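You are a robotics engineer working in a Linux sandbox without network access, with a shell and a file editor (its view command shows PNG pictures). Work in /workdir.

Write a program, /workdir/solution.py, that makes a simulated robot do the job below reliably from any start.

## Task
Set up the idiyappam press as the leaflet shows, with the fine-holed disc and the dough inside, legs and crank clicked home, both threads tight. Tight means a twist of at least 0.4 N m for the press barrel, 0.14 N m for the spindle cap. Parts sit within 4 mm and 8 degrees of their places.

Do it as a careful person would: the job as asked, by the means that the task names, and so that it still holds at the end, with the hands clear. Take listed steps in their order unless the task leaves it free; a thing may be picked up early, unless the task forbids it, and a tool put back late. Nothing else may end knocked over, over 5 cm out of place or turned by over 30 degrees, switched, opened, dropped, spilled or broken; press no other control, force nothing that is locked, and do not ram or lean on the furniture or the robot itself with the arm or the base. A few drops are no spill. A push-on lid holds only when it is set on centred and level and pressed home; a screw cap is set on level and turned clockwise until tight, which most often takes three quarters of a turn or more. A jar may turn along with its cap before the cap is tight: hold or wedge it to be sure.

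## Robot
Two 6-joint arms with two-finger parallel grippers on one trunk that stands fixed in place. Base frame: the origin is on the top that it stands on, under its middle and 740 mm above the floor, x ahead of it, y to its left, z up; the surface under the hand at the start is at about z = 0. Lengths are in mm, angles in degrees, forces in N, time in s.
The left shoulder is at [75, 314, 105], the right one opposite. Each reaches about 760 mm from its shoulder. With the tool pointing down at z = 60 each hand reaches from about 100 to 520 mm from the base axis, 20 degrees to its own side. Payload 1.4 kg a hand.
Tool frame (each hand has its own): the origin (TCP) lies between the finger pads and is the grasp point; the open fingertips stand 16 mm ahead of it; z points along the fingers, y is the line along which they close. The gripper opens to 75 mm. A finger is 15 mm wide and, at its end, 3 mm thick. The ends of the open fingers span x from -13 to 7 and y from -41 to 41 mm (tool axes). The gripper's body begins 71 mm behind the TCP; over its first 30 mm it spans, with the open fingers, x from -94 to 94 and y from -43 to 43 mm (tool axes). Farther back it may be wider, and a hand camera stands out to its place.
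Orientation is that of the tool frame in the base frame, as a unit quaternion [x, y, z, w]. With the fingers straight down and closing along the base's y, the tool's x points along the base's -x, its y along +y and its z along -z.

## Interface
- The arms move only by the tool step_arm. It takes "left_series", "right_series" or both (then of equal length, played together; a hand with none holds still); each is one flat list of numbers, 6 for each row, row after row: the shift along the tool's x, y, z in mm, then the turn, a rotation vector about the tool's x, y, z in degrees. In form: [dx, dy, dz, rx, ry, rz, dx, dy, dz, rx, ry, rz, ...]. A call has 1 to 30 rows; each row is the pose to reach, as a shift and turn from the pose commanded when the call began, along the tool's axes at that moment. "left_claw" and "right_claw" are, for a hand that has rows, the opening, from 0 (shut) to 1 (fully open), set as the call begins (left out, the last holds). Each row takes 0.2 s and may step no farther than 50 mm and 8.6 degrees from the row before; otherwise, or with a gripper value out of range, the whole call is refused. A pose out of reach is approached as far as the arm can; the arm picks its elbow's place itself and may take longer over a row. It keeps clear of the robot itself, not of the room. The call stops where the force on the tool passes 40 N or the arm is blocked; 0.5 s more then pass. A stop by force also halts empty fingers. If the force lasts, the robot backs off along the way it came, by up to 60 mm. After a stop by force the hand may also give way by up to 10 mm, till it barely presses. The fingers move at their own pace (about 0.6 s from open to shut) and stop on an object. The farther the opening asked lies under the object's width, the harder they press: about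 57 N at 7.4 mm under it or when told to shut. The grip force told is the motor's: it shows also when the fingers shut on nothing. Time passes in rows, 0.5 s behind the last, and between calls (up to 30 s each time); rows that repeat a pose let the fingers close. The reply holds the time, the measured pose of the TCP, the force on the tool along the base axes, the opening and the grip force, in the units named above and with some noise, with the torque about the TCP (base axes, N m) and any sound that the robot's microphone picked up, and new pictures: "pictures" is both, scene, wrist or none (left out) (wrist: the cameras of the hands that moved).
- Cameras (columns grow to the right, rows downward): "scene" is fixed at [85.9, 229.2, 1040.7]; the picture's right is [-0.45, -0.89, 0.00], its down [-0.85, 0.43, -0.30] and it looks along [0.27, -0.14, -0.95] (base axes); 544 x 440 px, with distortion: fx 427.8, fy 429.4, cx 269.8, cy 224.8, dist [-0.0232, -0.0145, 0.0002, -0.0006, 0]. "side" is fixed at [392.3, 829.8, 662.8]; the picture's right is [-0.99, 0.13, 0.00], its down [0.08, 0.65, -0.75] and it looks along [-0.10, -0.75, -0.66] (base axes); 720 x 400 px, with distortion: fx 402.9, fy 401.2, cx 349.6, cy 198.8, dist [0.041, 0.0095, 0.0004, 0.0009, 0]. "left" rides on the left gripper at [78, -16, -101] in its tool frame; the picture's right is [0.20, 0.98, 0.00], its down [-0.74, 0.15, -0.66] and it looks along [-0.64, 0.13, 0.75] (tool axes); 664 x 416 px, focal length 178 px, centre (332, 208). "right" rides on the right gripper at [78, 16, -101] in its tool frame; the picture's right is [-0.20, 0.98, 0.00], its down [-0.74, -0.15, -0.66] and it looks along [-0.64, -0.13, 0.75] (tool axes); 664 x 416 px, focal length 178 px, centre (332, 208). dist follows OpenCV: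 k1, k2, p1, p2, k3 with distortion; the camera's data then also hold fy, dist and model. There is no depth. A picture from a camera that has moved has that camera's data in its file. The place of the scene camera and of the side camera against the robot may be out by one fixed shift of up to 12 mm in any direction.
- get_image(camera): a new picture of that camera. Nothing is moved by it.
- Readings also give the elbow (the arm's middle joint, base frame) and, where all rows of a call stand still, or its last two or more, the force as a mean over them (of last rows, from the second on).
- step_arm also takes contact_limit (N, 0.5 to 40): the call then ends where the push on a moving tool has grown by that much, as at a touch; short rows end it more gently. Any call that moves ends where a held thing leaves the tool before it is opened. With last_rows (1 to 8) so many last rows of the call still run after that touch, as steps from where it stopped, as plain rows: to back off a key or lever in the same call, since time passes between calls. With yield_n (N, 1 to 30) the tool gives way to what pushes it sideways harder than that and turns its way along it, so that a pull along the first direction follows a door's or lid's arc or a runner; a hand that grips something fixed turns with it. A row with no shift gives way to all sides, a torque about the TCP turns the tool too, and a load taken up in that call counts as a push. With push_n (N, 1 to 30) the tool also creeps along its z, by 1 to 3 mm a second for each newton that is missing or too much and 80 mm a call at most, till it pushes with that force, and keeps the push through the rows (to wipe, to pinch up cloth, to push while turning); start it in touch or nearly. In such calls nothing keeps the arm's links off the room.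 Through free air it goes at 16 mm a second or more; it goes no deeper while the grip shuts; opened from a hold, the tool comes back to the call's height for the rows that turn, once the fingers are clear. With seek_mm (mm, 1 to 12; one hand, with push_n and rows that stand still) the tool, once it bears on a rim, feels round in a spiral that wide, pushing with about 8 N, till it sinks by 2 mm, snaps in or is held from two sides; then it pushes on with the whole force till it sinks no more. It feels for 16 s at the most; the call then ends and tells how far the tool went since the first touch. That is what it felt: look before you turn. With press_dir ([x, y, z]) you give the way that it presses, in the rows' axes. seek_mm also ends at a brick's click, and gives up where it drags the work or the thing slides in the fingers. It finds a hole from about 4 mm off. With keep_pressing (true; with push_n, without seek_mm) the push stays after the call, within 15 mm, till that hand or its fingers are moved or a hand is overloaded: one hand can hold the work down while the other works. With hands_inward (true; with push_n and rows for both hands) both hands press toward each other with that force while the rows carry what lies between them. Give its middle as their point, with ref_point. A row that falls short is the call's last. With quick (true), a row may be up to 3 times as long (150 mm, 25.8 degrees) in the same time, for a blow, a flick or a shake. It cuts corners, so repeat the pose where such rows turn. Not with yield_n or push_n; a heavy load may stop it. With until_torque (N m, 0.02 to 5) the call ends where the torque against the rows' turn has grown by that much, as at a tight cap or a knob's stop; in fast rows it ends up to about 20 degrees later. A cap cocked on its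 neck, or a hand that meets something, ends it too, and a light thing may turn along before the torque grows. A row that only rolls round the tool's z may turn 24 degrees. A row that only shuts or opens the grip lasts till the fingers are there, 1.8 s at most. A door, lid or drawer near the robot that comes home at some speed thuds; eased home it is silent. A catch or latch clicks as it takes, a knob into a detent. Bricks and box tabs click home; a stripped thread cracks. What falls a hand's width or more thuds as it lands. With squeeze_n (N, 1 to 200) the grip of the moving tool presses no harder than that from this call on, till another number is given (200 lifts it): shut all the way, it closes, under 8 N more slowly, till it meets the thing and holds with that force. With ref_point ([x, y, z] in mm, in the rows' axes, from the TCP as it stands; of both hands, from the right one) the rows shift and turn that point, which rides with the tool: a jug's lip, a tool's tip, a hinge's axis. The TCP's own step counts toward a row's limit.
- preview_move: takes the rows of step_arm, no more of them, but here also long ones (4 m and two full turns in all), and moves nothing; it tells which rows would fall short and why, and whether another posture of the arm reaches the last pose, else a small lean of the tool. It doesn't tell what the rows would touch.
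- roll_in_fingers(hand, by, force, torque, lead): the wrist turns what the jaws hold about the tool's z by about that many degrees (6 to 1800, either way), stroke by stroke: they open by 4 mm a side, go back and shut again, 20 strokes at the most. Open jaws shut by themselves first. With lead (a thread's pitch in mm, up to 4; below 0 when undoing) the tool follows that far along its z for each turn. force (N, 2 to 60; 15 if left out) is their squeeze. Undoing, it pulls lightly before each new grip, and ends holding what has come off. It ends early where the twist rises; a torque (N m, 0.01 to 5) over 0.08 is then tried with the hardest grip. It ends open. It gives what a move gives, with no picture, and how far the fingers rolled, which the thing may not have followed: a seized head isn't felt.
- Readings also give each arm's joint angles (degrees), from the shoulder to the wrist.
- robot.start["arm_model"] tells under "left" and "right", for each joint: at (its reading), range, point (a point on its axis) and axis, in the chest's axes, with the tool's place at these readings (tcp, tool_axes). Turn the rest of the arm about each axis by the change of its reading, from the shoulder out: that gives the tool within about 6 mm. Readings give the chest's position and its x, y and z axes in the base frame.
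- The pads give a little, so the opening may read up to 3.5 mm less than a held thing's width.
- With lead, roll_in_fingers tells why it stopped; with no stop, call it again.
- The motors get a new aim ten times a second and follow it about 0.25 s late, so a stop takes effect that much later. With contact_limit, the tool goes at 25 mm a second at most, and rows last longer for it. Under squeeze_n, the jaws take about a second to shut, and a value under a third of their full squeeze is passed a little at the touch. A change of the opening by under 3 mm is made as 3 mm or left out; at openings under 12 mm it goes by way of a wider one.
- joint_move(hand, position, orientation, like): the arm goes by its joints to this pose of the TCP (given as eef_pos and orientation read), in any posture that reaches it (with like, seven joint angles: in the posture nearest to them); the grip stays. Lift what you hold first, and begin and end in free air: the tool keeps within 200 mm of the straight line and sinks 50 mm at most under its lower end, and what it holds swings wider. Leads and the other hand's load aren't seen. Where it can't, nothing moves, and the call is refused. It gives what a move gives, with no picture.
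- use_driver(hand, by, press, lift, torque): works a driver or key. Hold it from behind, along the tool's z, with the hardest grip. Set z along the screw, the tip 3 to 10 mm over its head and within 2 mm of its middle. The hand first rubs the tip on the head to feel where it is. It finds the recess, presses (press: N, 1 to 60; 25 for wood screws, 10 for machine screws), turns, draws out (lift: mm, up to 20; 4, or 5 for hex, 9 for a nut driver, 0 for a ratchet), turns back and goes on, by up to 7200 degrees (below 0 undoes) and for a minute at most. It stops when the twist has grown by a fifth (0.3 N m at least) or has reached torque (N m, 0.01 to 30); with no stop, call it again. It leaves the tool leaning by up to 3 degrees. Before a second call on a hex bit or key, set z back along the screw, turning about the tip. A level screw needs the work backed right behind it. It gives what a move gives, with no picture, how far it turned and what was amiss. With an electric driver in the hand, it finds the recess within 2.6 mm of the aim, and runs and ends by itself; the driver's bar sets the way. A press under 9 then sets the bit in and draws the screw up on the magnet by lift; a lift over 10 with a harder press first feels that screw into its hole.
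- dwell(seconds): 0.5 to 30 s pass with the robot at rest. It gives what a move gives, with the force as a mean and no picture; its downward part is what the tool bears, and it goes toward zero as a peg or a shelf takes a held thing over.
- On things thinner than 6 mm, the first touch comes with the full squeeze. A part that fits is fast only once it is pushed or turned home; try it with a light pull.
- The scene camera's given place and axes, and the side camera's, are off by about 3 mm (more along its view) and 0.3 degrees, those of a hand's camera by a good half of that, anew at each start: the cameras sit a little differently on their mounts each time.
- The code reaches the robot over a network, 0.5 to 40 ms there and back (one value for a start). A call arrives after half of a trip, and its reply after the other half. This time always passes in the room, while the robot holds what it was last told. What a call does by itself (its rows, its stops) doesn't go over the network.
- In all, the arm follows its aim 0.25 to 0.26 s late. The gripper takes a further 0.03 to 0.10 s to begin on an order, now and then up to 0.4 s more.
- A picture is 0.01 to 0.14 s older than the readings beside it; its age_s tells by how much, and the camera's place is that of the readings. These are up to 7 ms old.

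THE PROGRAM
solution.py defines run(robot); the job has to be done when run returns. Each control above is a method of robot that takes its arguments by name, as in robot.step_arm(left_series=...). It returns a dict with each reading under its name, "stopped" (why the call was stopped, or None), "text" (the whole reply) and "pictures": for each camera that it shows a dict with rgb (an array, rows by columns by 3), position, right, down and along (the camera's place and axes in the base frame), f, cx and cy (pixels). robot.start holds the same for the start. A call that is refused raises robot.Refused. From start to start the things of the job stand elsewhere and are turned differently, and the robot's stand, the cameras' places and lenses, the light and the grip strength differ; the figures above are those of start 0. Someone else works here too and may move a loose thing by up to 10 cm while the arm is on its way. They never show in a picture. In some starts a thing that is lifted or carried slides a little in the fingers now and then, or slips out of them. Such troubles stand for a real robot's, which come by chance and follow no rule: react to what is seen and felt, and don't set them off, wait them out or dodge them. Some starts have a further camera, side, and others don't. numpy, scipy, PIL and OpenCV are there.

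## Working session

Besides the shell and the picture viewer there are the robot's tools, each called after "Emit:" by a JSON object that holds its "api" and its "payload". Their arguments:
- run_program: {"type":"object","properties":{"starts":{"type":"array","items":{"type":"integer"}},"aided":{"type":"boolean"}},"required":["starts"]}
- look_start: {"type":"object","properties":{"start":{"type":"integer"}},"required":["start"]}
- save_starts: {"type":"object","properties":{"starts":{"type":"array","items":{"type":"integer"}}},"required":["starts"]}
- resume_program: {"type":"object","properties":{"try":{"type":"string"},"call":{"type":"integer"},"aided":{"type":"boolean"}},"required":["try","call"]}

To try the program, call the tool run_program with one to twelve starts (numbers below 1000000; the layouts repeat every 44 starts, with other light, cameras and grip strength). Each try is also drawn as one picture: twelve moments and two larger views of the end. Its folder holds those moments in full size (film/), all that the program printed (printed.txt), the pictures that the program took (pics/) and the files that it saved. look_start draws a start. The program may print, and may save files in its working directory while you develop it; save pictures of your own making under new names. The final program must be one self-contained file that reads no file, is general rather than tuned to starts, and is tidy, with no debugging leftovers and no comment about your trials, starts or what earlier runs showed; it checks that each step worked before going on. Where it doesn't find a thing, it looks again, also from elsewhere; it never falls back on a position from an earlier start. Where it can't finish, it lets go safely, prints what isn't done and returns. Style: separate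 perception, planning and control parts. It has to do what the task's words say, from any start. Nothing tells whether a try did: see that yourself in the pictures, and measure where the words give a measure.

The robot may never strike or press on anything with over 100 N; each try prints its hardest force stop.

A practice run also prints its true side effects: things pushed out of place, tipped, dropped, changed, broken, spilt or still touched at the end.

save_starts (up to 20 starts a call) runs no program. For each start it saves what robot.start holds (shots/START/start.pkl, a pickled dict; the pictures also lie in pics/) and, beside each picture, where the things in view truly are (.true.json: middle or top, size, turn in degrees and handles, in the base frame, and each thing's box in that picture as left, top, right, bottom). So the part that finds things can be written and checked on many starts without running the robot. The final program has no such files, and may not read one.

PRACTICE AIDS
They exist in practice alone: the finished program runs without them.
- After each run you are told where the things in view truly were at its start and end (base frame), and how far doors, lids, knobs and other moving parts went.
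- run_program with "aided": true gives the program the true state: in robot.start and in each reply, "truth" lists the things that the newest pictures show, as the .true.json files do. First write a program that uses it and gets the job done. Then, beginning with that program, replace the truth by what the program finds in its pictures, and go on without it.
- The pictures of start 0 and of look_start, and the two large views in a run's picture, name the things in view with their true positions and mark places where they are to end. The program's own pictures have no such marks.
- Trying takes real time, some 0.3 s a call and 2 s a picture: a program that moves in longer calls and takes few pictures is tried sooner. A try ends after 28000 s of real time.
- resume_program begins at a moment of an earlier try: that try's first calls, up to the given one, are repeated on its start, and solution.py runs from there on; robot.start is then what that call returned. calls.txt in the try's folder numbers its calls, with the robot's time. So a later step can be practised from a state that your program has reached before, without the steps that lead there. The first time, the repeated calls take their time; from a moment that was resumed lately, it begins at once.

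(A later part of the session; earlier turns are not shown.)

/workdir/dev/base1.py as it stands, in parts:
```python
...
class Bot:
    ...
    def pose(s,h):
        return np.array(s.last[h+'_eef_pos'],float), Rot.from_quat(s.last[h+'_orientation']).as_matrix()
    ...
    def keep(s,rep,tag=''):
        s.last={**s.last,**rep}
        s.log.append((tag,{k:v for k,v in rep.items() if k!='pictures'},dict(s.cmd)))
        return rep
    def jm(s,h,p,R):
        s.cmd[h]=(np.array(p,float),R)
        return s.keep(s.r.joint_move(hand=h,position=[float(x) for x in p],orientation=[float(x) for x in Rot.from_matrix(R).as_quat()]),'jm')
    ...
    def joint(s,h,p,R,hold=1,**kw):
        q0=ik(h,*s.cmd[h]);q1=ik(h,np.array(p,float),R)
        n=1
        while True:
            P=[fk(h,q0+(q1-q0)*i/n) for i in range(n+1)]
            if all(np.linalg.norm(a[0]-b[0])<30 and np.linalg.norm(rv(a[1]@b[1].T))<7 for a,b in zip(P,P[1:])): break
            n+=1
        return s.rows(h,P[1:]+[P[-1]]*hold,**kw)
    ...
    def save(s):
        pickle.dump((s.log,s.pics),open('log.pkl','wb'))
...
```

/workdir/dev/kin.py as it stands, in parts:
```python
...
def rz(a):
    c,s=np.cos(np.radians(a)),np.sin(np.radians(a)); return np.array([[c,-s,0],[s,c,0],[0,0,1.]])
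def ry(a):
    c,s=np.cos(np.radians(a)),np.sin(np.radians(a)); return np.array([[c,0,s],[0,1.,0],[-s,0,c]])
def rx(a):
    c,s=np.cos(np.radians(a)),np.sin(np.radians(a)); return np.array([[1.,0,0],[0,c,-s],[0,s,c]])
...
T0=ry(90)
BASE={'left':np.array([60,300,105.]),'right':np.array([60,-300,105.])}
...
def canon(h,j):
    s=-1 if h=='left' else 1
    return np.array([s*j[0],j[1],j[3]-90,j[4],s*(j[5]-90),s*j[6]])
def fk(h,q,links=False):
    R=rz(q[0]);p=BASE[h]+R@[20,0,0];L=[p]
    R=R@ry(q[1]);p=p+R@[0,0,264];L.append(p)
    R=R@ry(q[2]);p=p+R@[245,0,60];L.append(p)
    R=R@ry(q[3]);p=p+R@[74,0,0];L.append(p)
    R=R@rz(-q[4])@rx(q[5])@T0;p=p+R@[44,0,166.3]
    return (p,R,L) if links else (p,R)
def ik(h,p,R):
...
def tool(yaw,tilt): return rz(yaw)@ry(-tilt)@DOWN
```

```bash
cd /workdir
python3 - <<'E'
import pickle,numpy as np,cv2
log,pics=pickle.load(open('runs/004_start0/log.pkl','rb'))
g=[p for p in pics if p['tag']=='grip']
ims=[cv2.convertScaleAbs(cv2.rotate(p['rgb'][:,:,::-1],cv2.ROTATE_180),alpha=1.8) for p in g if p['cam']=='left']
ims.append(cv2.convertScaleAbs(cv2.rotate([p for p in g if p['cam']=='right'][1]['rgb'][:,:,::-1],cv2.ROTATE_180),alpha=1.8))
cv2.imwrite('tmp/a.png',np.vstack([np.hstack(ims[r*2:r*2+2]) for r in range(3)]))
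E
head -40 runs/004_start0/printed.txt | cut -c1-150
```

```text
right 0 [ 376.8 -236.7  148.7] 56 4 err [-2.5 -2.3  0.3] [-0.1 -0.6 -0.7] dq [-0.2 -1.1  1.3 -0.7  0.2  0.4] [-3.2, -1.6, -2.0]
right 1 [ 363.5 -188.8  173.9] 25 7 err [-0.4 -1.3 -0.9] [0.4 0.2 0.3] dq [-0.4 -0.3  0.6 -0.4 -0.4 -0.6] [-4.4, -3.0, -4.4]
right 2 [413.  -75.9 166.3] 61 15 err [-0.4 -3.6  2.3] [-0.1 -0.2 -0.6] dq [-0.3 -0.6  0.5 -0.   0.4  0.3] [-2.7, -1.5, -1.3]
right 3 [368.   81.7 173.3] 21 28 err [-0.7 -0.6  3.7] [0.3 0.2 0.5] dq [-0.1  0.4 -1.6  1.  -0.5 -0.4] [-3.1, -4.7, -1.7]
right 4 [ 444.2 -148.7  186.4] -1 18 err [ 3.8  0.9 -3.8] [-0.3  0.1 -0.2] dq [ 0.1  0.9 -0.5 -0.2  0.3  0.1] [6.3, 2.3, 2.7]
right 5 [445.5 -67.3 146. ] 43 18 err [-1.9 -3.3  2.6] [-0.1  0.  -0.6] dq [-0.2 -0.7  0.7  0.2  0.2  0.3] [-9.0, -4.6, -5.3]
right 6 [ 392.  -223.7  138.8] 16 8 err [-0.4  1.8 -2.2] [0.1 0.7 0.6] dq [ 0.2  0.6 -0.3  0.3 -0.4 -0.3] [4.8, 1.4, 2.2]
right 7 [ 309.4 -116.1  216. ] 46 16 err [ 1.5 -0.4 -5.9] [-0.5  0.4 -0.6] dq [-0.1  0.2  1.2 -0.8  0.4  0.4] [-0.6, -1.3, -3.3]
right 8 [426.  -64.7 183.5] 58 20 err [-0.9  0.4  1.8] [-0.  -0.4 -0.1] dq [ 0.2 -0.5  0.4 -0.3  0.3  0.2] [-8.5, -4.3, -6.3]
right 9 [ 422.9 -132.5  209.8] -6 22 err [-0.   2.8 -4.7] [0.  0.8 0.7] dq [ 0.3  0.6  0.1 -0.1 -0.4 -0.4] [5.9, 3.4, 4.6]
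right 10 [431.5 -50.  161. ] -15 22 err [-0.7 -0.3  3. ] [ 0.2 -0.2  0.3] dq [ 0.  -0.5  0.2 -0.1 -0.1 -0.2] [-2.8, -3.2, -1.7]
right 11 [ 408.  -191.9  161.8] -11 14 err [ 0.   0.3 -3.6] [-0.4  0.5 -0.4] dq [ 0.1  0.6 -0.1  0.2  0.2  0.4] [7.1, 2.6, 3.2]
right 12 [ 420.8 -241.8  149.3] 7 21 err [ 0.6  1.4 -2.5] [-0.2  0.7 -0.2] dq [ 0.2  0.8 -0.5  0.3  0.2  0.4] [4.5, 1.4, 2.0]
right 13 [363.4 -95.9 137.3] 51 22 err [ 1.5 -0.6 -0.5] [-0.4  0.2 -0.7] dq [-0.1  0.6 -0.6  0.4  0.5  0.5] [3.3, 0.5, 1.1]
right 14 [ 424.  -211.4  197.7] -12 18 err [-2.2  1.6  0.8] [ 0.4 -0.4  0.7] dq [ 0.2 -1.   1.3 -0.8 -0.4 -0.5] [-5.0, -1.0, -4.4]
right 15 [ 331.8 -190.2  141. ] 55 0 err [ 2.7 -1.3 -1.6] [-0.4  0.  -0.7] dq [-0.3  0.8 -0.4  0.   0.3  0.3] [3.5, 1.4, 2.1]
right 16 [356.3  10.5 200.7] 14 23 err [-0.5 -1.5  1.7] [0.4 0.  0.4] dq [-0.3 -0.8  0.9 -0.5 -0.5 -0.6] [-6.3, -7.9, -7.9]
right 17 [300.9  31.6 175. ] 15 17 err [ 2.9 -0.2 -4.1] [-0.5 -0.1 -0. ] dq [-0.2  0.5  0.1 -0.4  0.4 -0.2] [6.0, 9.5, 5.9]
right 18 [ 357.1 -148.9  197.1] 20 21 err [ 0.4  0.4 -1.8] [-0.5  0.3 -0.1] dq [ 0.1  0.5 -0.3  0.2  0.4  0.2] [-1.6, -0.4, -2.2]
right 19 [ 394.8 -182.   167.5] 24 8 err [-0.9 -0.8  2.5] [ 0.1 -0.5 -0.2] dq [-0.1 -0.6  0.3 -0.2  0.1  0.2] [-6.2, -2.3, -3.8]
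right 20 [449.4  39.1 159.4] -2 35 err [-1.3 -1.1  3.5] [0.3 0.1 0.4] dq [-0.1 -0.8  0.6 -0.2 -0.4 -0.3] [-7.9, -10.2, -5.1]
right 21 [ 414.5 -138.2  147.2] 12 8 err [ 3.   0.9 -4.6] [-0.3 -0.1 -0.2] dq [ 0.1  0.6  0.1 -0.7  0.3  0.1] [3.9, 3.5, 1.6]
right 22 [409.   -8.4 177.6] 27 20 err [ 0.  -0.   1.8] [ 0.5 -0.1  0.1] dq [-0.1 -0.3  0.3 -0.2 -0.3 -0.1] [3.0, 3.2, 2.7]
right 23 [330.5  23.3 164.8] 31 15 err [ 0.2  0.1 -3.4] [-0.5  0.7  0.1] dq [-0.1  0.8 -0.5  0.5 -0.3 -0.1] [3.5, 4.4, 4.2]
right 24 [ 445.8 -168.1  210.2] 45 22 err [ 1.3  1.1 -5.7] [-0.5  0.5 -0.3] dq [ 0.2  0.4  0.6 -0.6  0.5  0.4] [5.6, 1.8, 4.7]
right 25 [ 437.7 -135.   182.5] -19 20 err [ 0.6 -0.5  5.1] [ 0.7 -0.7  0.2] dq [-0.2 -0.6 -0.1 -0.2 -0.4 -0.5] [2.4, 0.1, 2.8]
right 26 [ 344.3 -165.8  184.9] -10 23 err [ 0.5 -0.7 -0.9] [ 0.2  0.4 -0.8] dq [-0.3  0.3 -0.1  0.2 -0.3  0.5] [3.6, 1.6, 3.2]
right 27 [360.2  18.9 215.5] 9 29 err [-0.5 -0.8  1.9] [ 0.1 -0.   0.3] dq [-0.1 -0.4  0.  -0.  -0.2 -0.3] [-3.5, -4.8, -5.1]
right 28 [ 358.5 -246.1  194.4] 30 11 err [ 1.8  1.  -1.9] [-0.6  0.2 -0.2] dq [ 0.4  0.6 -0.1 -0.2  0.6  0.4] [2.8, 0.2, 1.7]
right 29 [346.3 -20.3 224.4] 14 25 err [-1.6 -1.4  0.5] [0.1 0.2 0. ] dq [-0.1 -0.5  0.5  0.1 -0.1 -0.1] [1.5, 2.8, 3.6]
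left 0 [413.7 154.3 195.9] -34 16 err [-0.3  1.6  1.2] [-0.1 -0.4  0.6] dq [ 0.2 -0.5  0.5 -0.4 -0.3 -0.5] [-5.2, 2.0, -4.5]
left 1 [375.6  20.5 181.9] 6 22 err [-0.5 -0.1  1.2] [-0.6  0.  -0.6] dq [ 0.1 -0.6  0.7 -0.7  0.6  0.6] [-3.4, 4.6, -3.3]
left 2 [412.2 186.7 154.9] 23 8 err [ 0.3 -0.5 -3.5] [0.5 0.4 0.4] dq [-0.2  0.5  0.1 -0.  -0.3 -0.4] [0.4, -1.6, 0.3]
left 3 [345.5 403.6 159.9] 55 13 err [ 1.6 -2.8 -0.7] [-0.3  0.4  0.2] dq [-0.5  0.6 -0.5  0.5 -0.  -0.8] [3.3, 0.5, 2.8]
left 4 [420.9 259.8 169.5] 20 10 err [-1.1  1.3  0.9] [ 0.2 -0.2  0.6] dq [ 0.1 -0.5  0.6 -0.2 -0.4 -0.4] [-4.4, 1.5, -1.8]
left 5 [367.  159.  180.3] -62 11 err [ 3.5  1.2 -3. ] [0.5 0.2 0.9] dq [ 0.3  0.8 -0.4 -0.1 -0.5 -0.6] [3.0, -1.5, 0.0]
left 6 [384.3 165.2 210.2] -12 20 err [-2.2 -1.4 -7. ] [ 0.6  1.6 -0.9] dq [-0.3  0.9  0.4  0.4  0.4  0.6] [-3.5, 0.5, -4.2]
left 7 [409.9 248.7 162.3] 20 8 err [-0.7 -0.3  0.3] [ 0.  -0.5 -0.7] dq [-0.2 -0.6  0.9 -0.7 -0.1  0.6] [-6.6, 0.8, -3.2]
left 8 [311.3 389.5 186.3] 47 10 err [ 3.9 -1.2 -1.5] [ 0.  -0.2 -0.1] dq [-0.5  0.4 -0.1 -0.5 -0.  -0.4] [4.7, -0.3, 1.3]
left 9 [391.7  27.2 152.7] -22 13 err [-2.  -0.1  3. ] [-0.4  0.1  0.4] dq [ 0.  -0.5  0.1  0.2  0.4 -0.6] [-0.6, 0.4, -0.1]
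```

View /workdir/tmp/a.png

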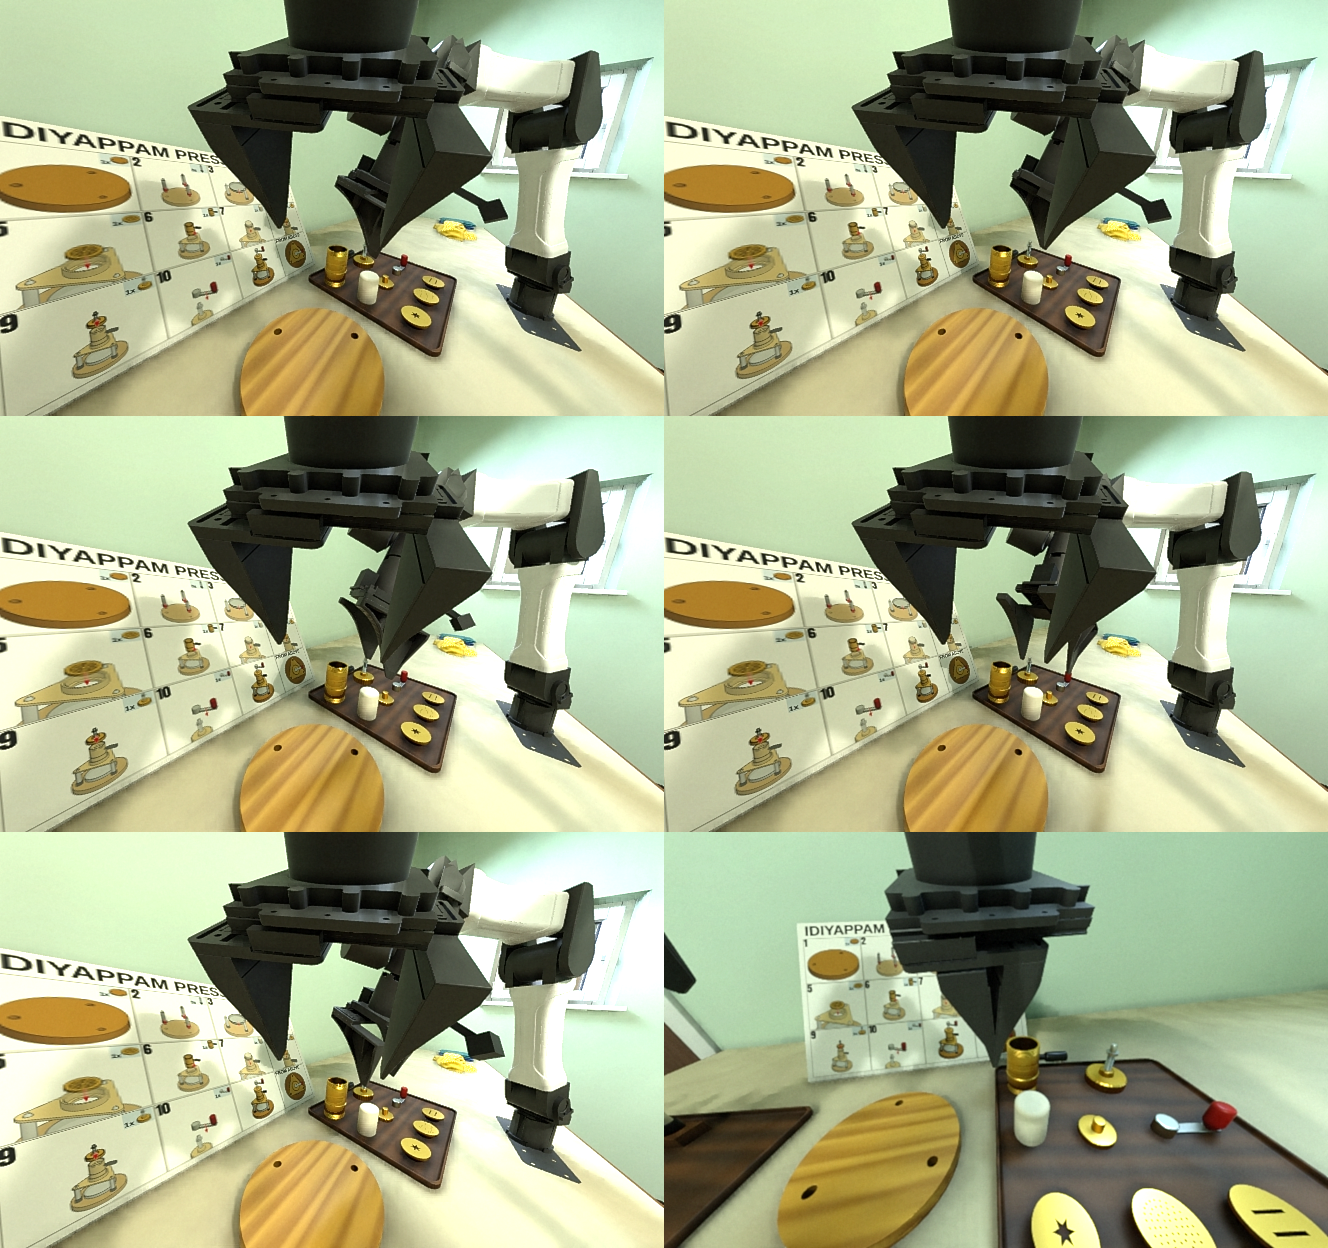

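```bash
cd /workdir; cat > tools/sfm.py <<'E'
"""dev only: feature BA giving true hand-camera poses"""
import sys,pickle,numpy as np,cv2,time
sys.path.insert(0,'/workdir/dev')
from kin import *
from scipy.sparse import lil_matrix,csr_matrix,coo_matrix
from scipy.sparse.linalg import spsolve
import scipy.sparse as sp
def camR(p):
    R=np.array([p['right'],p['down'],p['along']]).T
    u,s,vt=np.linalg.svd(R);return u@vt
def gmask(cam):
    m=np.full((416,664),255,np.uint8)
    P=np.array([[283,180],[192,305],[228,375],[285,416],[425,416],[470,330],[500,258],[388,163],[378,200],[395,290],[310,278],[300,200]])
    if cam=='left': P=np.c_[664-P[:,0],P[:,1]]
    cv2.fillPoly(m,[P.astype(np.int32)],0)
    return cv2.erode(m,np.ones((13,13),np.uint8))
def feats(p):
    g=cv2.cvtColor(p['rgb'],cv2.COLOR_RGB2GRAY)
    g=cv2.createCLAHE(2.0,(4,4)).apply(g)
    k,d=cv2.SIFT_create(1500,contrastThreshold=0.03,enable_precise_upscale=True).detectAndCompute(g,gmask(p['cam']))
    d=np.sqrt(d/d.sum(1,keepdims=True))
    return np.array([x.pt for x in k]),d.astype(np.float32)
def skew(v):
    S=np.zeros(v.shape+(3,));S[...,0,1]=-v[...,2];S[...,0,2]=v[...,1];S[...,1,0]=v[...,2];S[...,1,2]=-v[...,0];S[...,2,0]=-v[...,1];S[...,2,1]=v[...,0];return S
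def sfm(pics,off=0.5,verbose=True):
    F=[feats(p) for p in pics];n=len(pics)
    f=pics[0]['f'];c=np.array([332,208.])-off
    R=np.array([camR(p) for p in pics]);C=np.array([p['position'] for p in pics],float);R0=R.copy();C0=C.copy()
    N=[(k-c)/f for k,d in F]
    par={}
    def find(a):
        while par.setdefault(a,a)!=a: par[a]=par[par[a]];a=par[a]
        return a
    for i in range(n):
        for j in range(i):
            if np.linalg.norm(C[i]-C[j])>260: continue
            S=F[i][1]@F[j][1].T
            b=S.argmax(1);two=np.partition(S,-2,axis=1)[:,-2:]
            d1=np.sqrt(2-2*two[:,1].clip(max=1));d2=np.sqrt(2-2*two[:,0].clip(max=1))
            a=np.where((d1<0.75*d2)&(S.argmax(0)[b]==np.arange(len(b))))[0]
            if len(a)<15: continue
            E,m=cv2.findEssentialMat(N[i][a],N[j][b[a]],np.eye(3),cv2.RANSAC,0.999,0.8/f)
            if m is None or m.sum()<15: continue
            for x in a[m.ravel()>0]: par[find((i,x))]=find((j,b[x]))
    tr={}
    for a in list(par): tr.setdefault(find(a),[]).append(a)
    tr=[t for t in tr.values() if len(t)>=3 and len({i for i,x in t})==len(t)]
    X=[];obs=[]
    for t in tr:
        A=np.zeros((3,3));B=np.zeros(3)
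        for i,x in t:
            d=R[i]@np.r_[N[i][x],1];d/=np.linalg.norm(d);P=np.eye(3)-np.outer(d,d);A+=P;B+=P@C[i]
        if np.linalg.eigvalsh(A)[0]<0.02: continue
        x3=np.linalg.solve(A,B)
        if min((R[i].T@(x3-C[i]))[2] for i,x in t)<40: continue
        obs+=[(i,len(X),*N[i][x]) for i,x in t];X.append(x3)
    X=np.array(X);obs=np.array(obs);ci=obs[:,0].astype(int);pi=obs[:,1].astype(int);uv=obs[:,2:]
    for it,sc in enumerate([20,10,5,3,2,1,1,.7,.5,.5,.4,.4,.4,.4,.4,.4]):
        Y=np.einsum('nji,nj->ni',R[ci],X[pi]-C[ci]);z=Y[:,2:].clip(min=10)
        r=(Y[:,:2]/z-uv)*f
        Jp=np.zeros((len(Y),2,3));Jp[:,0,0]=Jp[:,1,1]=f/z[:,0];Jp[:,:,2]=-f*Y[:,:2]/z**2
        JX=Jp@R[ci].transpose(0,2,1)
        Jc=np.concatenate([-JX,JX@skew(X[pi]-C[ci])],2)
        e=np.linalg.norm(r,axis=1);w=1/(1+(e/sc)**2)/0.4
        rows=np.arange(2*len(Y)).reshape(-1,2,1)
        J=coo_matrix((np.r_[(Jc*w[:,None,None]).ravel(),(JX*w[:,None,None]).ravel()],(np.r_[np.broadcast_to(rows,Jc.shape).ravel(),np.broadcast_to(rows,JX.shape).ravel()],np.r_[np.broadcast_to(ci[:,None,None]*6+np.arange(6),Jc.shape).ravel(),np.broadcast_to(6*n+pi[:,None,None]*3+np.arange(3),JX.shape).ravel()])),shape=(2*len(Y),6*n+3*len(X))).tocsr()
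        pw=np.r_[np.tile([1/8**2]*3+[1/0.1**2]*3,n),np.full(3*len(X),1e-5)]
        pr=np.r_[np.c_[C-C0,Rot.from_matrix(R@R0.transpose(0,2,1)).as_rotvec()].ravel(),np.zeros(3*len(X))]
        H=(J.T@J+sp.diags(pw)).tocsc()
        d=spsolve(H,-(J.T@(r*w[:,None]).ravel())-pw*pr)
        dc=d[:6*n].reshape(n,6);C+=dc[:,:3];R=Rot.from_rotvec(dc[:,3:]).as_matrix()@R;X+=d[6*n:].reshape(-1,3)
    cnt=np.bincount(ci[e<0.8],minlength=n)
    Hd=H.toarray() if H.shape[0]<100 else None
    info=np.array([H[6*i:6*i+6,6*i:6*i+6].toarray() for i in range(n)])
    if verbose: print('points',len(X),'obs',len(e),'median',np.median(e),'inl',(e<0.8).mean(),cnt)
    return R,C,X,cnt,info
if __name__=='__main__':
    log,pics=pickle.load(open(sys.argv[1]+'/log.pkl','rb'))
    pics=[p for p in pics if p['cam'] in('left','right') and p['tag']!='grip']
    out=sfm(pics)
    pickle.dump(out,open(sys.argv[1]+'/sfm.pkl','wb'))
E
time python3 tools/sfm.py runs/004_start0 & time python3 tools/sfm.py runs/004_start3; wait
```

```text
points 1348 obs 7979 median 0.21343433522159236 inl 0.7746584785060785 [ 21  89  78 103 313  66 146  71 103 276 229 171 276  60 237  15 123  65
 101  87 103 176  84  90  75 182 269 135  66 124  44  76  99   4 129 109
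  77 131  19 106  54 137  61 140  42 118 101  89  30  59  82  98  25  49
  87  53  59  36  59  74]
points 1291 obs 7617 median 0.2123207096128699 inl 0.7527898122620454 [ 18 168  36  48 110  32 133  60  54 145 115  49 100  33  50  32 119  45
 134 183 171 159  45 249  52  97  54  80  91  64 117  46  34 109  18 118
  40 195 110  53  82 112  46 130  45  59 161 157 117 207  41 118  49 211
  82 134  82 143 118  74]
real	0m51.155s
user	0m47.303s
sys	0m1.555s

real	1m1.388s
user	1m47.665s
sys	0m3.180s
```

```bash
cd /workdir; cat > tools/kinfit.py <<'E'
import sys,pickle,numpy as np
sys.path.insert(0,'/workdir/dev');sys.path.insert(0,'/workdir/tools')
from kin import *
from sfm import camR
from scipy.optimize import least_squares
np.set_printoptions(precision=2,suppress=True,linewidth=200)
def frames(h,q):
    R=rz(q[0]);p=BASE[h]+R@[20,0,0];O=[BASE[h],p];A=[np.array([0,0,1.]),R[:,1]]
    R=R@ry(q[1]);p=p+R@[0,0,264];O.append(p);A.append(R[:,1])
    R=R@ry(q[2]);p=p+R@[245,0,60];O.append(p);A.append(R[:,1])
    R=R@ry(q[3]);p=p+R@[74,0,0];O.append(p);A.append(-R[:,2])
    R=R@rz(-q[4]);O.append(p);A.append(R[:,0])
    R=R@rx(q[5])@T0;p=p+R@[44,0,166.3]
    return np.array(O),np.array(A),p,R
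def grav(h,q):
    O,A,p,R=frames(h,q)
    ms=[(1,1.4,(O[1]+O[2])/2),(2,1.0,(O[2]+O[3])/2),(3,0.45,(O[3]+O[4])/2),(4,0.35,O[4]+R[:,2]*15),(5,0.7,p+R@[-35,0,-85])]
    return np.array([sum(np.cross(c-O[j],[0,0,-9.81*m])@A[j]/1000 for k,m,c in ms if k>=j) for j in range(6)])
if __name__=='__main__':
  for run in sys.argv[1:]:
    log,pics=pickle.load(open(run+'/log.pkl','rb'))
    pics=[p for p in pics if p['cam'] in('left','right') and p['tag']!='grip']
    R,C,X,cnt,info=pickle.load(open(run+'/sfm.pkl','rb'))
    D=[]
    for i,p in enumerate(pics):
        if cnt[i]<45: continue
        h=p['cam'];st=p['state'];q=canon(h,st[h+'_joint angles'])
        tp,tR=np.array(st[h+'_eef_pos']),Rot.from_quat(st[h+'_orientation']).as_matrix()
        D.append(dict(h=h,q=q,i=i,cR=camR(p),cp=np.array(p['position']),tp=tp,tR=tR,lag=ik(h,*p['cmd'][h])-q))
    M={}
    for h in BASE:
        d=[x for x in D if x['h']==h]
        M[h]=(np.mean([x['tR'].T@(x['cp']-x['tp']) for x in d],0),Rot.from_matrix([x['tR'].T@x['cR'] for x in d]).mean().as_matrix())
        print(h,M[h][0],np.round(M[h][1].T,4).tolist())
    for x in D:
        h=x['h'];x['tR']=x['cR']@M[h][1].T;x['q']=ik(h,x['cp']-x['tR']@M[h][0],x['tR']);x['g']=grav(h,x['q'])
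    for use in ([],['g'],['g','s'],['g','s','l']):
        def res(v,raw=False):
            G=Rot.from_rotvec(v[3:6],degrees=True).as_matrix();out=[]
            for x in D:
                h=x['h'];w=v[7+30*(h=='left'):][:30]
                q=x['q']+w[:6]+('g' in use)*w[12:18]*x['g']+('s' in use)*w[18:24]*np.tanh(x['g']/0.05)+('l' in use)*w[24:30]*np.tanh(x['lag']/0.15)
                p,Rt=fk(h,q);c=p+Rt@(M[h][0]+w[6:9]);Rc=Rt@Rot.from_rotvec(w[9:12],degrees=True).as_matrix()@M[h][1]
                out.append(np.r_[c-(G@(C[x['i']]-[350,0,100])*(1+v[6]/100)+[350,0,100]+v[:3]),Rot.from_matrix(Rc@(G@R[x['i']]).T).as_rotvec(degrees=True)])
            out=np.array(out)
            if raw: return out
            s=np.r_[[30]*3,[10]*3,5,np.tile(np.r_[[3]*6,[2]*3,[.3]*3,[2]*6,[1]*6,[1]*6],2)]
            return np.r_[(out/[.5,.5,.5,.15,.15,.15]).ravel(),v/s]
        v=least_squares(res,np.zeros(67),max_nfev=8).x
        print(run,use,'rms',res(v,True).std(0),'gauge',v[:7])
        for k in (7,37): print('   off',v[k:k+6],'mount',v[k+6:k+12],'comp',v[k+12:k+18],'sgn',v[k+18:k+24],'lag',v[k+24:k+30])
    print('gravity range',np.min([x['g'] for x in D],0),np.max([x['g'] for x in D],0))
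E
export OMP_NUM_THREADS=1; python3 tools/kinfit.py runs/004_start0 > tmp/o1 & python3 tools/kinfit.py runs/004_start3 > tmp/o2; wait; cat tmp/o1 tmp/o2
```

```text
left [  78.    -15.89 -102.26] [[0.2035, 0.9791, 0.0007], [-0.7393, 0.1541, -0.6555], [-0.6419, 0.1329, 0.7552]]
right [ 78.25  16.55 -99.7 ] [[-0.2022, 0.9794, 0.0008], [-0.7397, -0.1522, -0.6555], [-0.6419, -0.1331, 0.7552]]
runs/004_start0 [] rms [0.42 0.63 0.63 0.1  0.12 0.16] gauge [  5.77 -18.72  -4.22  -0.61   0.27  -0.95   1.14]
   off [-2.79  0.68 -0.43  2.61 -1.97 -2.41] mount [-0.17 -1.49  2.04  0.13  0.23  0.05] comp [0. 0. 0. 0. 0. 0.] sgn [-0. -0.  0.  0.  0.  0.] lag [-0. -0. -0.  0.  0.  0.]
   off [-2.07  0.38 -0.03 -3.37 -0.99 -1.41] mount [-2.68 -0.37  0.31 -0.05  0.16  0.02] comp [0. 0. 0. 0. 0. 0.] sgn [0. 0. 0. 0. 0. 0.] lag [0. 0. 0. 0. 0. 0.]
runs/004_start0 ['g'] rms [0.37 0.61 0.59 0.09 0.1  0.16] gauge [  5.29 -19.    -5.09  -0.65   0.26  -0.99   1.12]
   off [-2.75  0.11 -0.93  2.53 -1.85 -2.34] mount [-0.1  -1.58  3.08  0.08  0.14  0.05] comp [0.   0.05 0.13 0.39 1.06 0.02] sgn [-0. -0. -0. -0.  0.  0.] lag [-0.  0.  0.  0. -0.  0.]
   off [-2.15  0.02 -0.13 -3.45 -0.99 -1.45] mount [-2.67 -0.23  1.3  -0.03  0.09  0.01] comp [ 0.    0.04  0.05  0.16  1.01 -0.  ] sgn [0. 0. 0. 0. 0. 0.] lag [0. 0. 0. 0. 0. 0.]
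runs/004_start0 ['g', 's'] rms [0.36 0.6  0.58 0.09 0.09 0.16] gauge [  5.29 -19.    -5.11  -0.65   0.25  -0.99   1.11]
   off [-2.74  0.11 -0.77  2.28 -1.84 -2.33] mount [-0.25 -1.57  3.14  0.08  0.05  0.05] comp [-0.    0.05  0.12  0.36  0.35  0.01] sgn [ 0.    0.01 -0.09  0.3   0.14  0.07] lag [-0.  0.  0. -0.  0.  0.]
   off [-2.15  0.02 -0.11 -3.43 -0.99 -1.45] mount [-2.72 -0.24  1.38 -0.03  0.05  0.01] comp [ 0.    0.03  0.05  0.16 -0.08 -0.01] sgn [ 0.    0.   -0.01  0.    0.15 -0.04] lag [0. 0. 0. 0. 0. 0.]
runs/004_start0 ['g', 's', 'l'] rms [0.35 0.48 0.54 0.08 0.09 0.09] gauge [  5.76 -18.5   -4.56  -0.65   0.29  -0.93   0.94]
   off [-2.68  0.3  -0.46  2.23 -1.9  -2.33] mount [-0.8  -1.58  2.06  0.1   0.04  0.05] comp [-0.    0.05  0.05  0.25  0.27  0.01] sgn [-0.    0.03 -0.05  0.3   0.09  0.07] lag [-0.17 -0.04 -0.02 -0.03 -0.08 -0.03]
   off [-2.08  0.13  0.06 -3.52 -0.94 -1.45] mount [-3.07 -0.17  0.79 -0.07  0.1   0.01] comp [-0.    0.02  0.02  0.25  0.47 -0.  ] sgn [-0.    0.01  0.01 -0.02 -0.   -0.01] lag [-0.12  0.01  0.01  0.04 -0.09 -0.06]
gravity range [ 0.    4.17  4.87 -0.06 -0.2  -0.  ] [ 0.   11.06  5.43  0.6   0.12  0.  ]
left [  78.03  -16.27 -102.52] [[0.2034, 0.9791, -0.0003], [-0.7385, 0.1532, -0.6566], [-0.6428, 0.1337, 0.7543]]
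right [ 78.55  16.43 -99.44] [[-0.2025, 0.9793, -0.0007], [-0.7386, -0.1532, -0.6565], [-0.643, -0.1324, 0.7543]]
runs/004_start3 [] rms [0.51 0.76 0.7  0.09 0.16 0.16] gauge [ 9.28 -2.   -3.44 -0.63 -0.45 -0.17 -0.3 ]
   off [-0.04  1.   -0.54 -1.63  0.08  0.09] mount [-0.45 -0.08 -3.24  0.14  0.14  0.  ] comp [-0.  0. -0. -0. -0.  0.] sgn [ 0. -0. -0. -0. -0.  0.] lag [ 0.  0. -0. -0.  0.  0.]
   off [ 0.47  0.6   0.56 -2.31  1.16  0.73] mount [-1.8   0.62  0.71  0.06  0.22 -0.01] comp [0. 0. 0. 0. 0. 0.] sgn [0. 0. 0. 0. 0. 0.] lag [0. 0. 0. 0. 0. 0.]
runs/004_start3 ['g'] rms [0.48 0.72 0.65 0.09 0.12 0.15] gauge [ 8.46 -1.43 -3.82 -0.55 -0.52 -0.08 -0.33]
   off [ 0.08  0.42 -0.6  -1.63  0.09  0.13] mount [-0.72 -0.21 -2.19  0.1  -0.05  0.01] comp [ 0.    0.05  0.06  0.14  2.94 -0.04] sgn [-0. -0.  0. -0. -0.  0.] lag [ 0. -0. -0.  0. -0.  0.]
   off [ 0.4  -0.17  1.05 -2.48  1.07  0.61] mount [-1.94  0.68  1.09 -0.    0.07 -0.01] comp [-0.    0.06 -0.02  0.39  1.15  0.1 ] sgn [0. 0. 0. 0. 0. 0.] lag [0. 0. 0. 0. 0. 0.]
runs/004_start3 ['g', 's'] rms [0.48 0.73 0.65 0.09 0.12 0.15] gauge [ 8.45 -1.44 -3.85 -0.55 -0.53 -0.07 -0.33]
   off [ 0.08  0.4  -0.53 -1.4   0.1   0.14] mount [-0.8  -0.21 -2.13  0.09 -0.11  0.01] comp [ 0.    0.05  0.06  0.16  2.11 -0.04] sgn [-0.    0.04 -0.06 -0.2   0.11 -0.2 ] lag [-0. -0. -0.  0. -0.  0.]
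   off [ 0.4  -0.16  1.01 -2.63  1.07  0.6 ] mount [-1.98  0.68  1.15 -0.    0.03 -0.01] comp [ 0.    0.06 -0.03  0.35  0.33  0.1 ] sgn [-0.   -0.02  0.11  0.19  0.12  0.49] lag [0. 0. 0. 0. 0. 0.]
runs/004_start3 ['g', 's', 'l'] rms [0.4  0.53 0.65 0.08 0.11 0.09] gauge [ 8.6  -1.69 -3.92 -0.52 -0.54 -0.09 -0.56]
   off [ 0.09  0.46 -0.28 -1.32  0.05  0.17] mount [-0.84 -0.29 -1.42  0.09 -0.13  0.01] comp [-0.    0.04 -0.    0.2   1.09 -0.06] sgn [-0.    0.05 -0.03 -0.28  0.11 -0.31] lag [-0.08  0.    0.01 -0.01 -0.07 -0.04]
   off [ 0.35  0.01  1.15 -2.56  1.03  0.56] mount [-1.92  0.59  1.42 -0.04  0.02 -0.01] comp [ 0.    0.06 -0.09  0.44  0.14  0.09] sgn [-0.    0.    0.13  0.12  0.02  0.44] lag [-0.2  -0.02 -0.02 -0.03 -0.14 -0.08]
gravity range [ 0.    4.34  4.84  0.03 -0.15 -0.  ] [ 0.   11.11  5.46  0.75  0.17  0.  ]
```

```bash
cd /workdir
cat > solution.py <<'E'
import sys; sys.path.insert(0,'/workdir/dev')
from base1 import *
def run(robot):
    b=Bot(robot); h='right'; f=open('out.txt','w')
    p,R=b.pose(h); b.jm(h,p+[0,0,15],R)
    b.joint(h,[360,-20,160],tool(45,25))
    q0=ik(h,*b.cmd[h])
    def qm(): 
        return 0.5*(ik(h,*b.pose(h))+b.q(h))
    def go(q,hold=0):
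        b.rows(h,[fk(h,q)]*(1+hold)); return qm()
    np.set_printoptions(precision=2)
    for j in range(6):
        out=[]
        for a in np.r_[np.arange(0,2.01,.2),np.arange(1.8,-1.01,-.2)]:
            q=q0.copy();q[j]+=a; out.append(go(q)[j]-q0[j])
        print('J',j+1,np.array(out),file=f)
    for hold in (0,2,5):
      for step in (0.5,1,2,4):
        out=[]
        for sg in (1,-1):
            b.rows(h,[fk(h,q0-sg*np.array([1,-1,1,1,1,1])*a) for a in (2,4,6,6,6)])
            n=int(np.ceil(6/step))
            b.rows(h,[fk(h,q0-sg*np.array([1,-1,1,1,1,1])*a) for a in list(np.linspace(6,0,n+1)[1:])+[0]*hold])
            out.append(qm()-q0)
            b.keep(robot.dwell(seconds=1.0)); out.append(qm()-q0)
        print('hold',hold,'step',step,*out,file=f)
    rng=np.random.default_rng(0)
    for amp,n in ((1.2,8),(1.2,14),(0.9,10)):
      for k in range(4):
        b.rows(h,[fk(h,q0+rng.normal(0,1.5,6))]*3)
        b.rows(h,[fk(h,q0+np.array([.5,1,-1,1,.8,.8])*amp*(-1)**i*(1-i/n)) for i in range(n+1)])
        print('dither',amp,n,qm()-q0,b.pose(h)[0]-fk(h,q0)[0],file=f)
    f.close(); b.save()
E
```

```text
(no output)
```

Emit:
{"api": "run_program", "payload": {"starts": [0]}}

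```text
start 0: the program ran to its end; ended at 291 s after 254 calls; force stops 0; side effects: none; picture: runs/005_start0/film.png
truly, at the start (base frame, mm): round press board middle [360.0, 74.0, 10.0], turned -86.0 degrees; noodle dish middle [302.0, 459.0, 14.0], turned -96.0 degrees; three-cornered bracket middle [291.0, 306.0, 15.0], turned -96.0 degrees; fine-holed disc middle [254.0, -168.0, 16.0], turned -98.0 degrees; rice dough roll middle [355.0, -92.0, 31.0], turned -98.0 degrees; brass piston middle [339.0, -169.0, 16.0], turned -98.0 degrees; press leg middle [441.0, 464.0, 54.0], turned -96.0 degrees; press leg middle [435.0, 410.0, 54.0], turned -96.0 degrees; press leg middle [430.0, 355.0, 54.0], turned -96.0 degrees; press barrel middle [436.0, -128.0, 44.0], turned -98.0 degrees; spindle cap middle [420.0, -241.0, 39.0], turned -98.0 degrees; press crank middle [325.0, -275.0, 23.0], turned -98.0 degrees; dark tray middle [340.0, -199.0, 7.0], turned -98.0 degrees; slotted disc middle [243.0, -247.0, 16.0], turned -98.0 degrees; dark tray middle [333.0, 370.0, 10.0], turned -96.0 degrees; star-holed disc middle [264.0, -88.0, 16.0], turned -98.0 degrees
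truly, at the end (base frame, mm): round press board middle [360.0, 74.0, 10.0], turned -86.0 degrees; noodle dish middle [302.0, 459.0, 14.0], turned -96.0 degrees; three-cornered bracket middle [291.0, 306.0, 15.0], turned -96.0 degrees; fine-holed disc middle [254.0, -168.0, 16.0], turned -98.0 degrees; rice dough roll middle [355.0, -92.0, 31.0], turned -98.0 degrees; brass piston middle [339.0, -169.0, 16.0], turned -98.0 degrees; press leg middle [441.0, 464.0, 54.0], turned -96.0 degrees; press leg middle [435.0, 410.0, 54.0], turned -96.0 degrees; press leg middle [430.0, 355.0, 54.0], turned -96.0 degrees; press barrel middle [436.0, -128.0, 44.0], turned -98.0 degrees; spindle cap middle [420.0, -241.0, 39.0], turned -98.0 degrees; press crank middle [325.0, -275.0, 23.0], turned -98.0 degrees; star-holed disc middle [264.0, -88.0, 16.0], turned -98.0 degrees; dark tray middle [333.0, 370.0, 10.0], turned -96.0 degrees; dark tray middle [340.0, -199.0, 7.0], turned -98.0 degrees; press leaflet middle [619.0, 62.0, 133.0], turned -90.0 degrees
```

```bash
cd /workdir; cat $(ls -d runs/* | tail -1)/out.txt
```

```text
J 1 [ 0.04  0.11  0.33  0.44  0.46  0.63  0.92  1.25  1.45  1.63  1.65  1.62  1.6   1.52  1.34  1.21  1.11  0.93  0.71  0.46  0.09 -0.07 -0.22 -0.37 -0.56 -0.86]
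J 2 [0.59 0.59 0.64 0.63 0.59 0.63 0.62 0.73 0.91 1.13 1.09 1.08 1.26 1.22 1.25 1.25 1.27 1.19 1.27 0.91 0.91 0.74 0.64 0.27 0.35 0.02]
J 3 [-0.07 -0.09 -0.04  0.56  0.72  0.73  1.17  1.28  1.49  1.49  1.62  1.63  1.59  1.64  1.63  1.57  1.11  1.04  0.76  0.5  -0.03  0.03 -0.26 -0.29 -0.57 -0.84]
J 4 [-0.    0.02  0.    0.1   0.68  0.69  0.69  1.71  1.6   1.57  1.75  1.75  1.71  1.7   1.33  1.36  1.36  1.26  1.17  1.18  0.06  0.08 -0.21 -0.22 -0.43 -0.63]
J 5 [ 0.07  0.14  0.13  0.13  0.54  0.7   0.79  1.12  1.13  1.52  1.46  1.5   1.43  1.44  1.43  1.11  1.18  1.02  1.04  0.75  0.76 -0.06 -0.06 -0.06 -0.06 -0.85]
J 6 [ 0.17  0.1   0.1   0.35  0.31  0.31  1.05  1.05  1.06  1.73  1.73  1.73  1.73  1.72  1.46  1.46  1.45  1.27  1.27  0.68  0.68  0.47  0.46 -0.27 -0.22 -0.22]
hold 0 step 0.5 [-0.25  0.61  0.13 -0.86 -0.41 -0.12] [-0.26  0.66  0.07 -0.79 -0.44 -0.17] [ 0.34 -0.59  0.85  0.18  0.51  0.46] [ 0.34 -0.63  0.81  0.21  0.51  0.46]
hold 0 step 1 [ 0.02  1.06 -0.77 -0.39  0.02 -0.46] [-0.04  0.97 -0.77 -0.37 -0.02 -0.28] [ 0.35 -0.77  1.07 -0.04  0.44  0.63] [ 0.34 -0.76  1.03 -0.01  0.49  0.62]
hold 0 step 2 [-0.1   0.64 -0.18 -0.72 -0.16 -0.12] [ 0.01  0.6  -0.21 -0.69 -0.03 -0.08] [ 0.31 -0.37  0.41  0.75  0.32  0.45] [ 0.25 -0.41  0.42  0.68  0.39  0.44]
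hold 0 step 4 [-0.05  0.64 -0.24 -0.73  0.04 -0.14] [-0.07  0.67 -0.28 -0.69 -0.09 -0.15] [ 0.42 -0.53  0.64  0.27  0.57  0.59] [ 0.4  -0.52  0.52  0.28  0.6   0.62]
hold 2 step 0.5 [-0.06  1.25 -0.97 -0.08 -0.17 -0.12] [-0.06  1.24 -0.91 -0.08 -0.17 -0.12] [ 0.37 -0.53  0.33  0.13  0.43  0.48] [ 0.36 -0.54  0.35  0.12  0.42  0.47]
hold 2 step 1 [ 0.03  0.97 -0.55 -0.41  0.1  -0.05] [ 0.05  0.91 -0.53 -0.42  0.04 -0.16] [ 0.32 -0.72  0.95  0.14  0.51  0.55] [ 0.31 -0.71  0.93  0.16  0.51  0.54]
hold 2 step 2 [ 0.1   0.63 -0.25 -0.45  0.05 -0.15] [ 0.1   0.63 -0.25 -0.44 -0.   -0.2 ] [ 0.27 -0.37  0.17  0.46  0.41  0.56] [ 0.26 -0.4   0.28  0.35  0.37  0.54]
hold 2 step 4 [ 0.01  0.66 -0.18 -0.67 -0.05 -0.07] [ 0.01  0.65 -0.16 -0.69 -0.05 -0.07] [ 0.24 -0.69  0.71  0.13  0.21  0.48] [ 0.24 -0.67  0.67  0.15  0.21  0.48]
hold 5 step 0.5 [-0.08  0.54  0.12 -0.66 -0.3  -0.06] [-0.07  0.55  0.09 -0.64 -0.3  -0.06] [ 0.46 -0.37  0.46  0.37  0.69  0.62] [ 0.45 -0.36  0.43  0.38  0.69  0.61]
hold 5 step 1 [-0.17  0.64 -0.14 -0.5  -0.39 -0.28] [-0.17  0.64 -0.14 -0.45 -0.39 -0.28] [ 0.3  -0.58  0.77  0.35  0.26  0.66] [ 0.3  -0.56  0.7   0.35  0.26  0.61]
hold 5 step 2 [-0.09  0.49 -0.23 -0.73 -0.19 -0.16] [-0.08  0.48 -0.21 -0.74 -0.18 -0.16] [ 0.32 -0.62  0.69  0.44  0.32  0.56] [ 0.32 -0.6   0.65  0.46  0.32  0.56]
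hold 5 step 4 [-0.08  0.61 -0.15 -0.44 -0.4   0.05] [-0.07  0.6  -0.12 -0.45 -0.39  0.05] [ 0.48 -0.45  0.52  0.46  0.51  0.52] [ 0.47 -0.44  0.44  0.48  0.51  0.52]
dither 1.2 8 [ 0.23 -0.12  0.23 -0.09 -0.02  0.21] [-1.7  1.  -0.2]
dither 1.2 8 [ 0.23  0.36  0.14 -0.    0.11  0.16] [-1.   0.9 -3.3]
dither 1.2 8 [ 0.24  0.25 -0.04 -0.13  0.27  0.36] [ 0.   1.4 -1.4]
dither 1.2 8 [ 0.17  0.31  0.23 -0.07 -0.04  0.17] [-1.3  0.9 -3.5]
dither 1.2 14 [ 0.19  0.23  0.1  -0.08 -0.    0.25] [-0.7  1.1 -1.7]
dither 1.2 14 [ 0.12  0.14  0.15  0.   -0.05  0.11] [-1.1  0.5 -1.8]
dither 1.2 14 [ 0.1   0.06  0.25 -0.1  -0.02  0.21] [-0.8  0.3 -1.7]
dither 1.2 14 [0.25 0.32 0.05 0.03 0.14 0.23] [-1.2  1.  -2.3]
dither 0.9 10 [ 0.35  0.65  0.22 -0.1   0.21  0.32] [-1.3  1.8 -5.4]
dither 0.9 10 [ 0.02  0.39 -0.02  0.03 -0.07  0.19] [-0.1  0.7 -2.6]
dither 0.9 10 [ 0.13 -0.24  0.34 -0.11  0.08  0.21] [-1.3  0.1 -0.1]
dither 0.9 10 [ 0.26  0.54 -0.09  0.09  0.13  0.25] [-0.9  1.7 -3.1]
```

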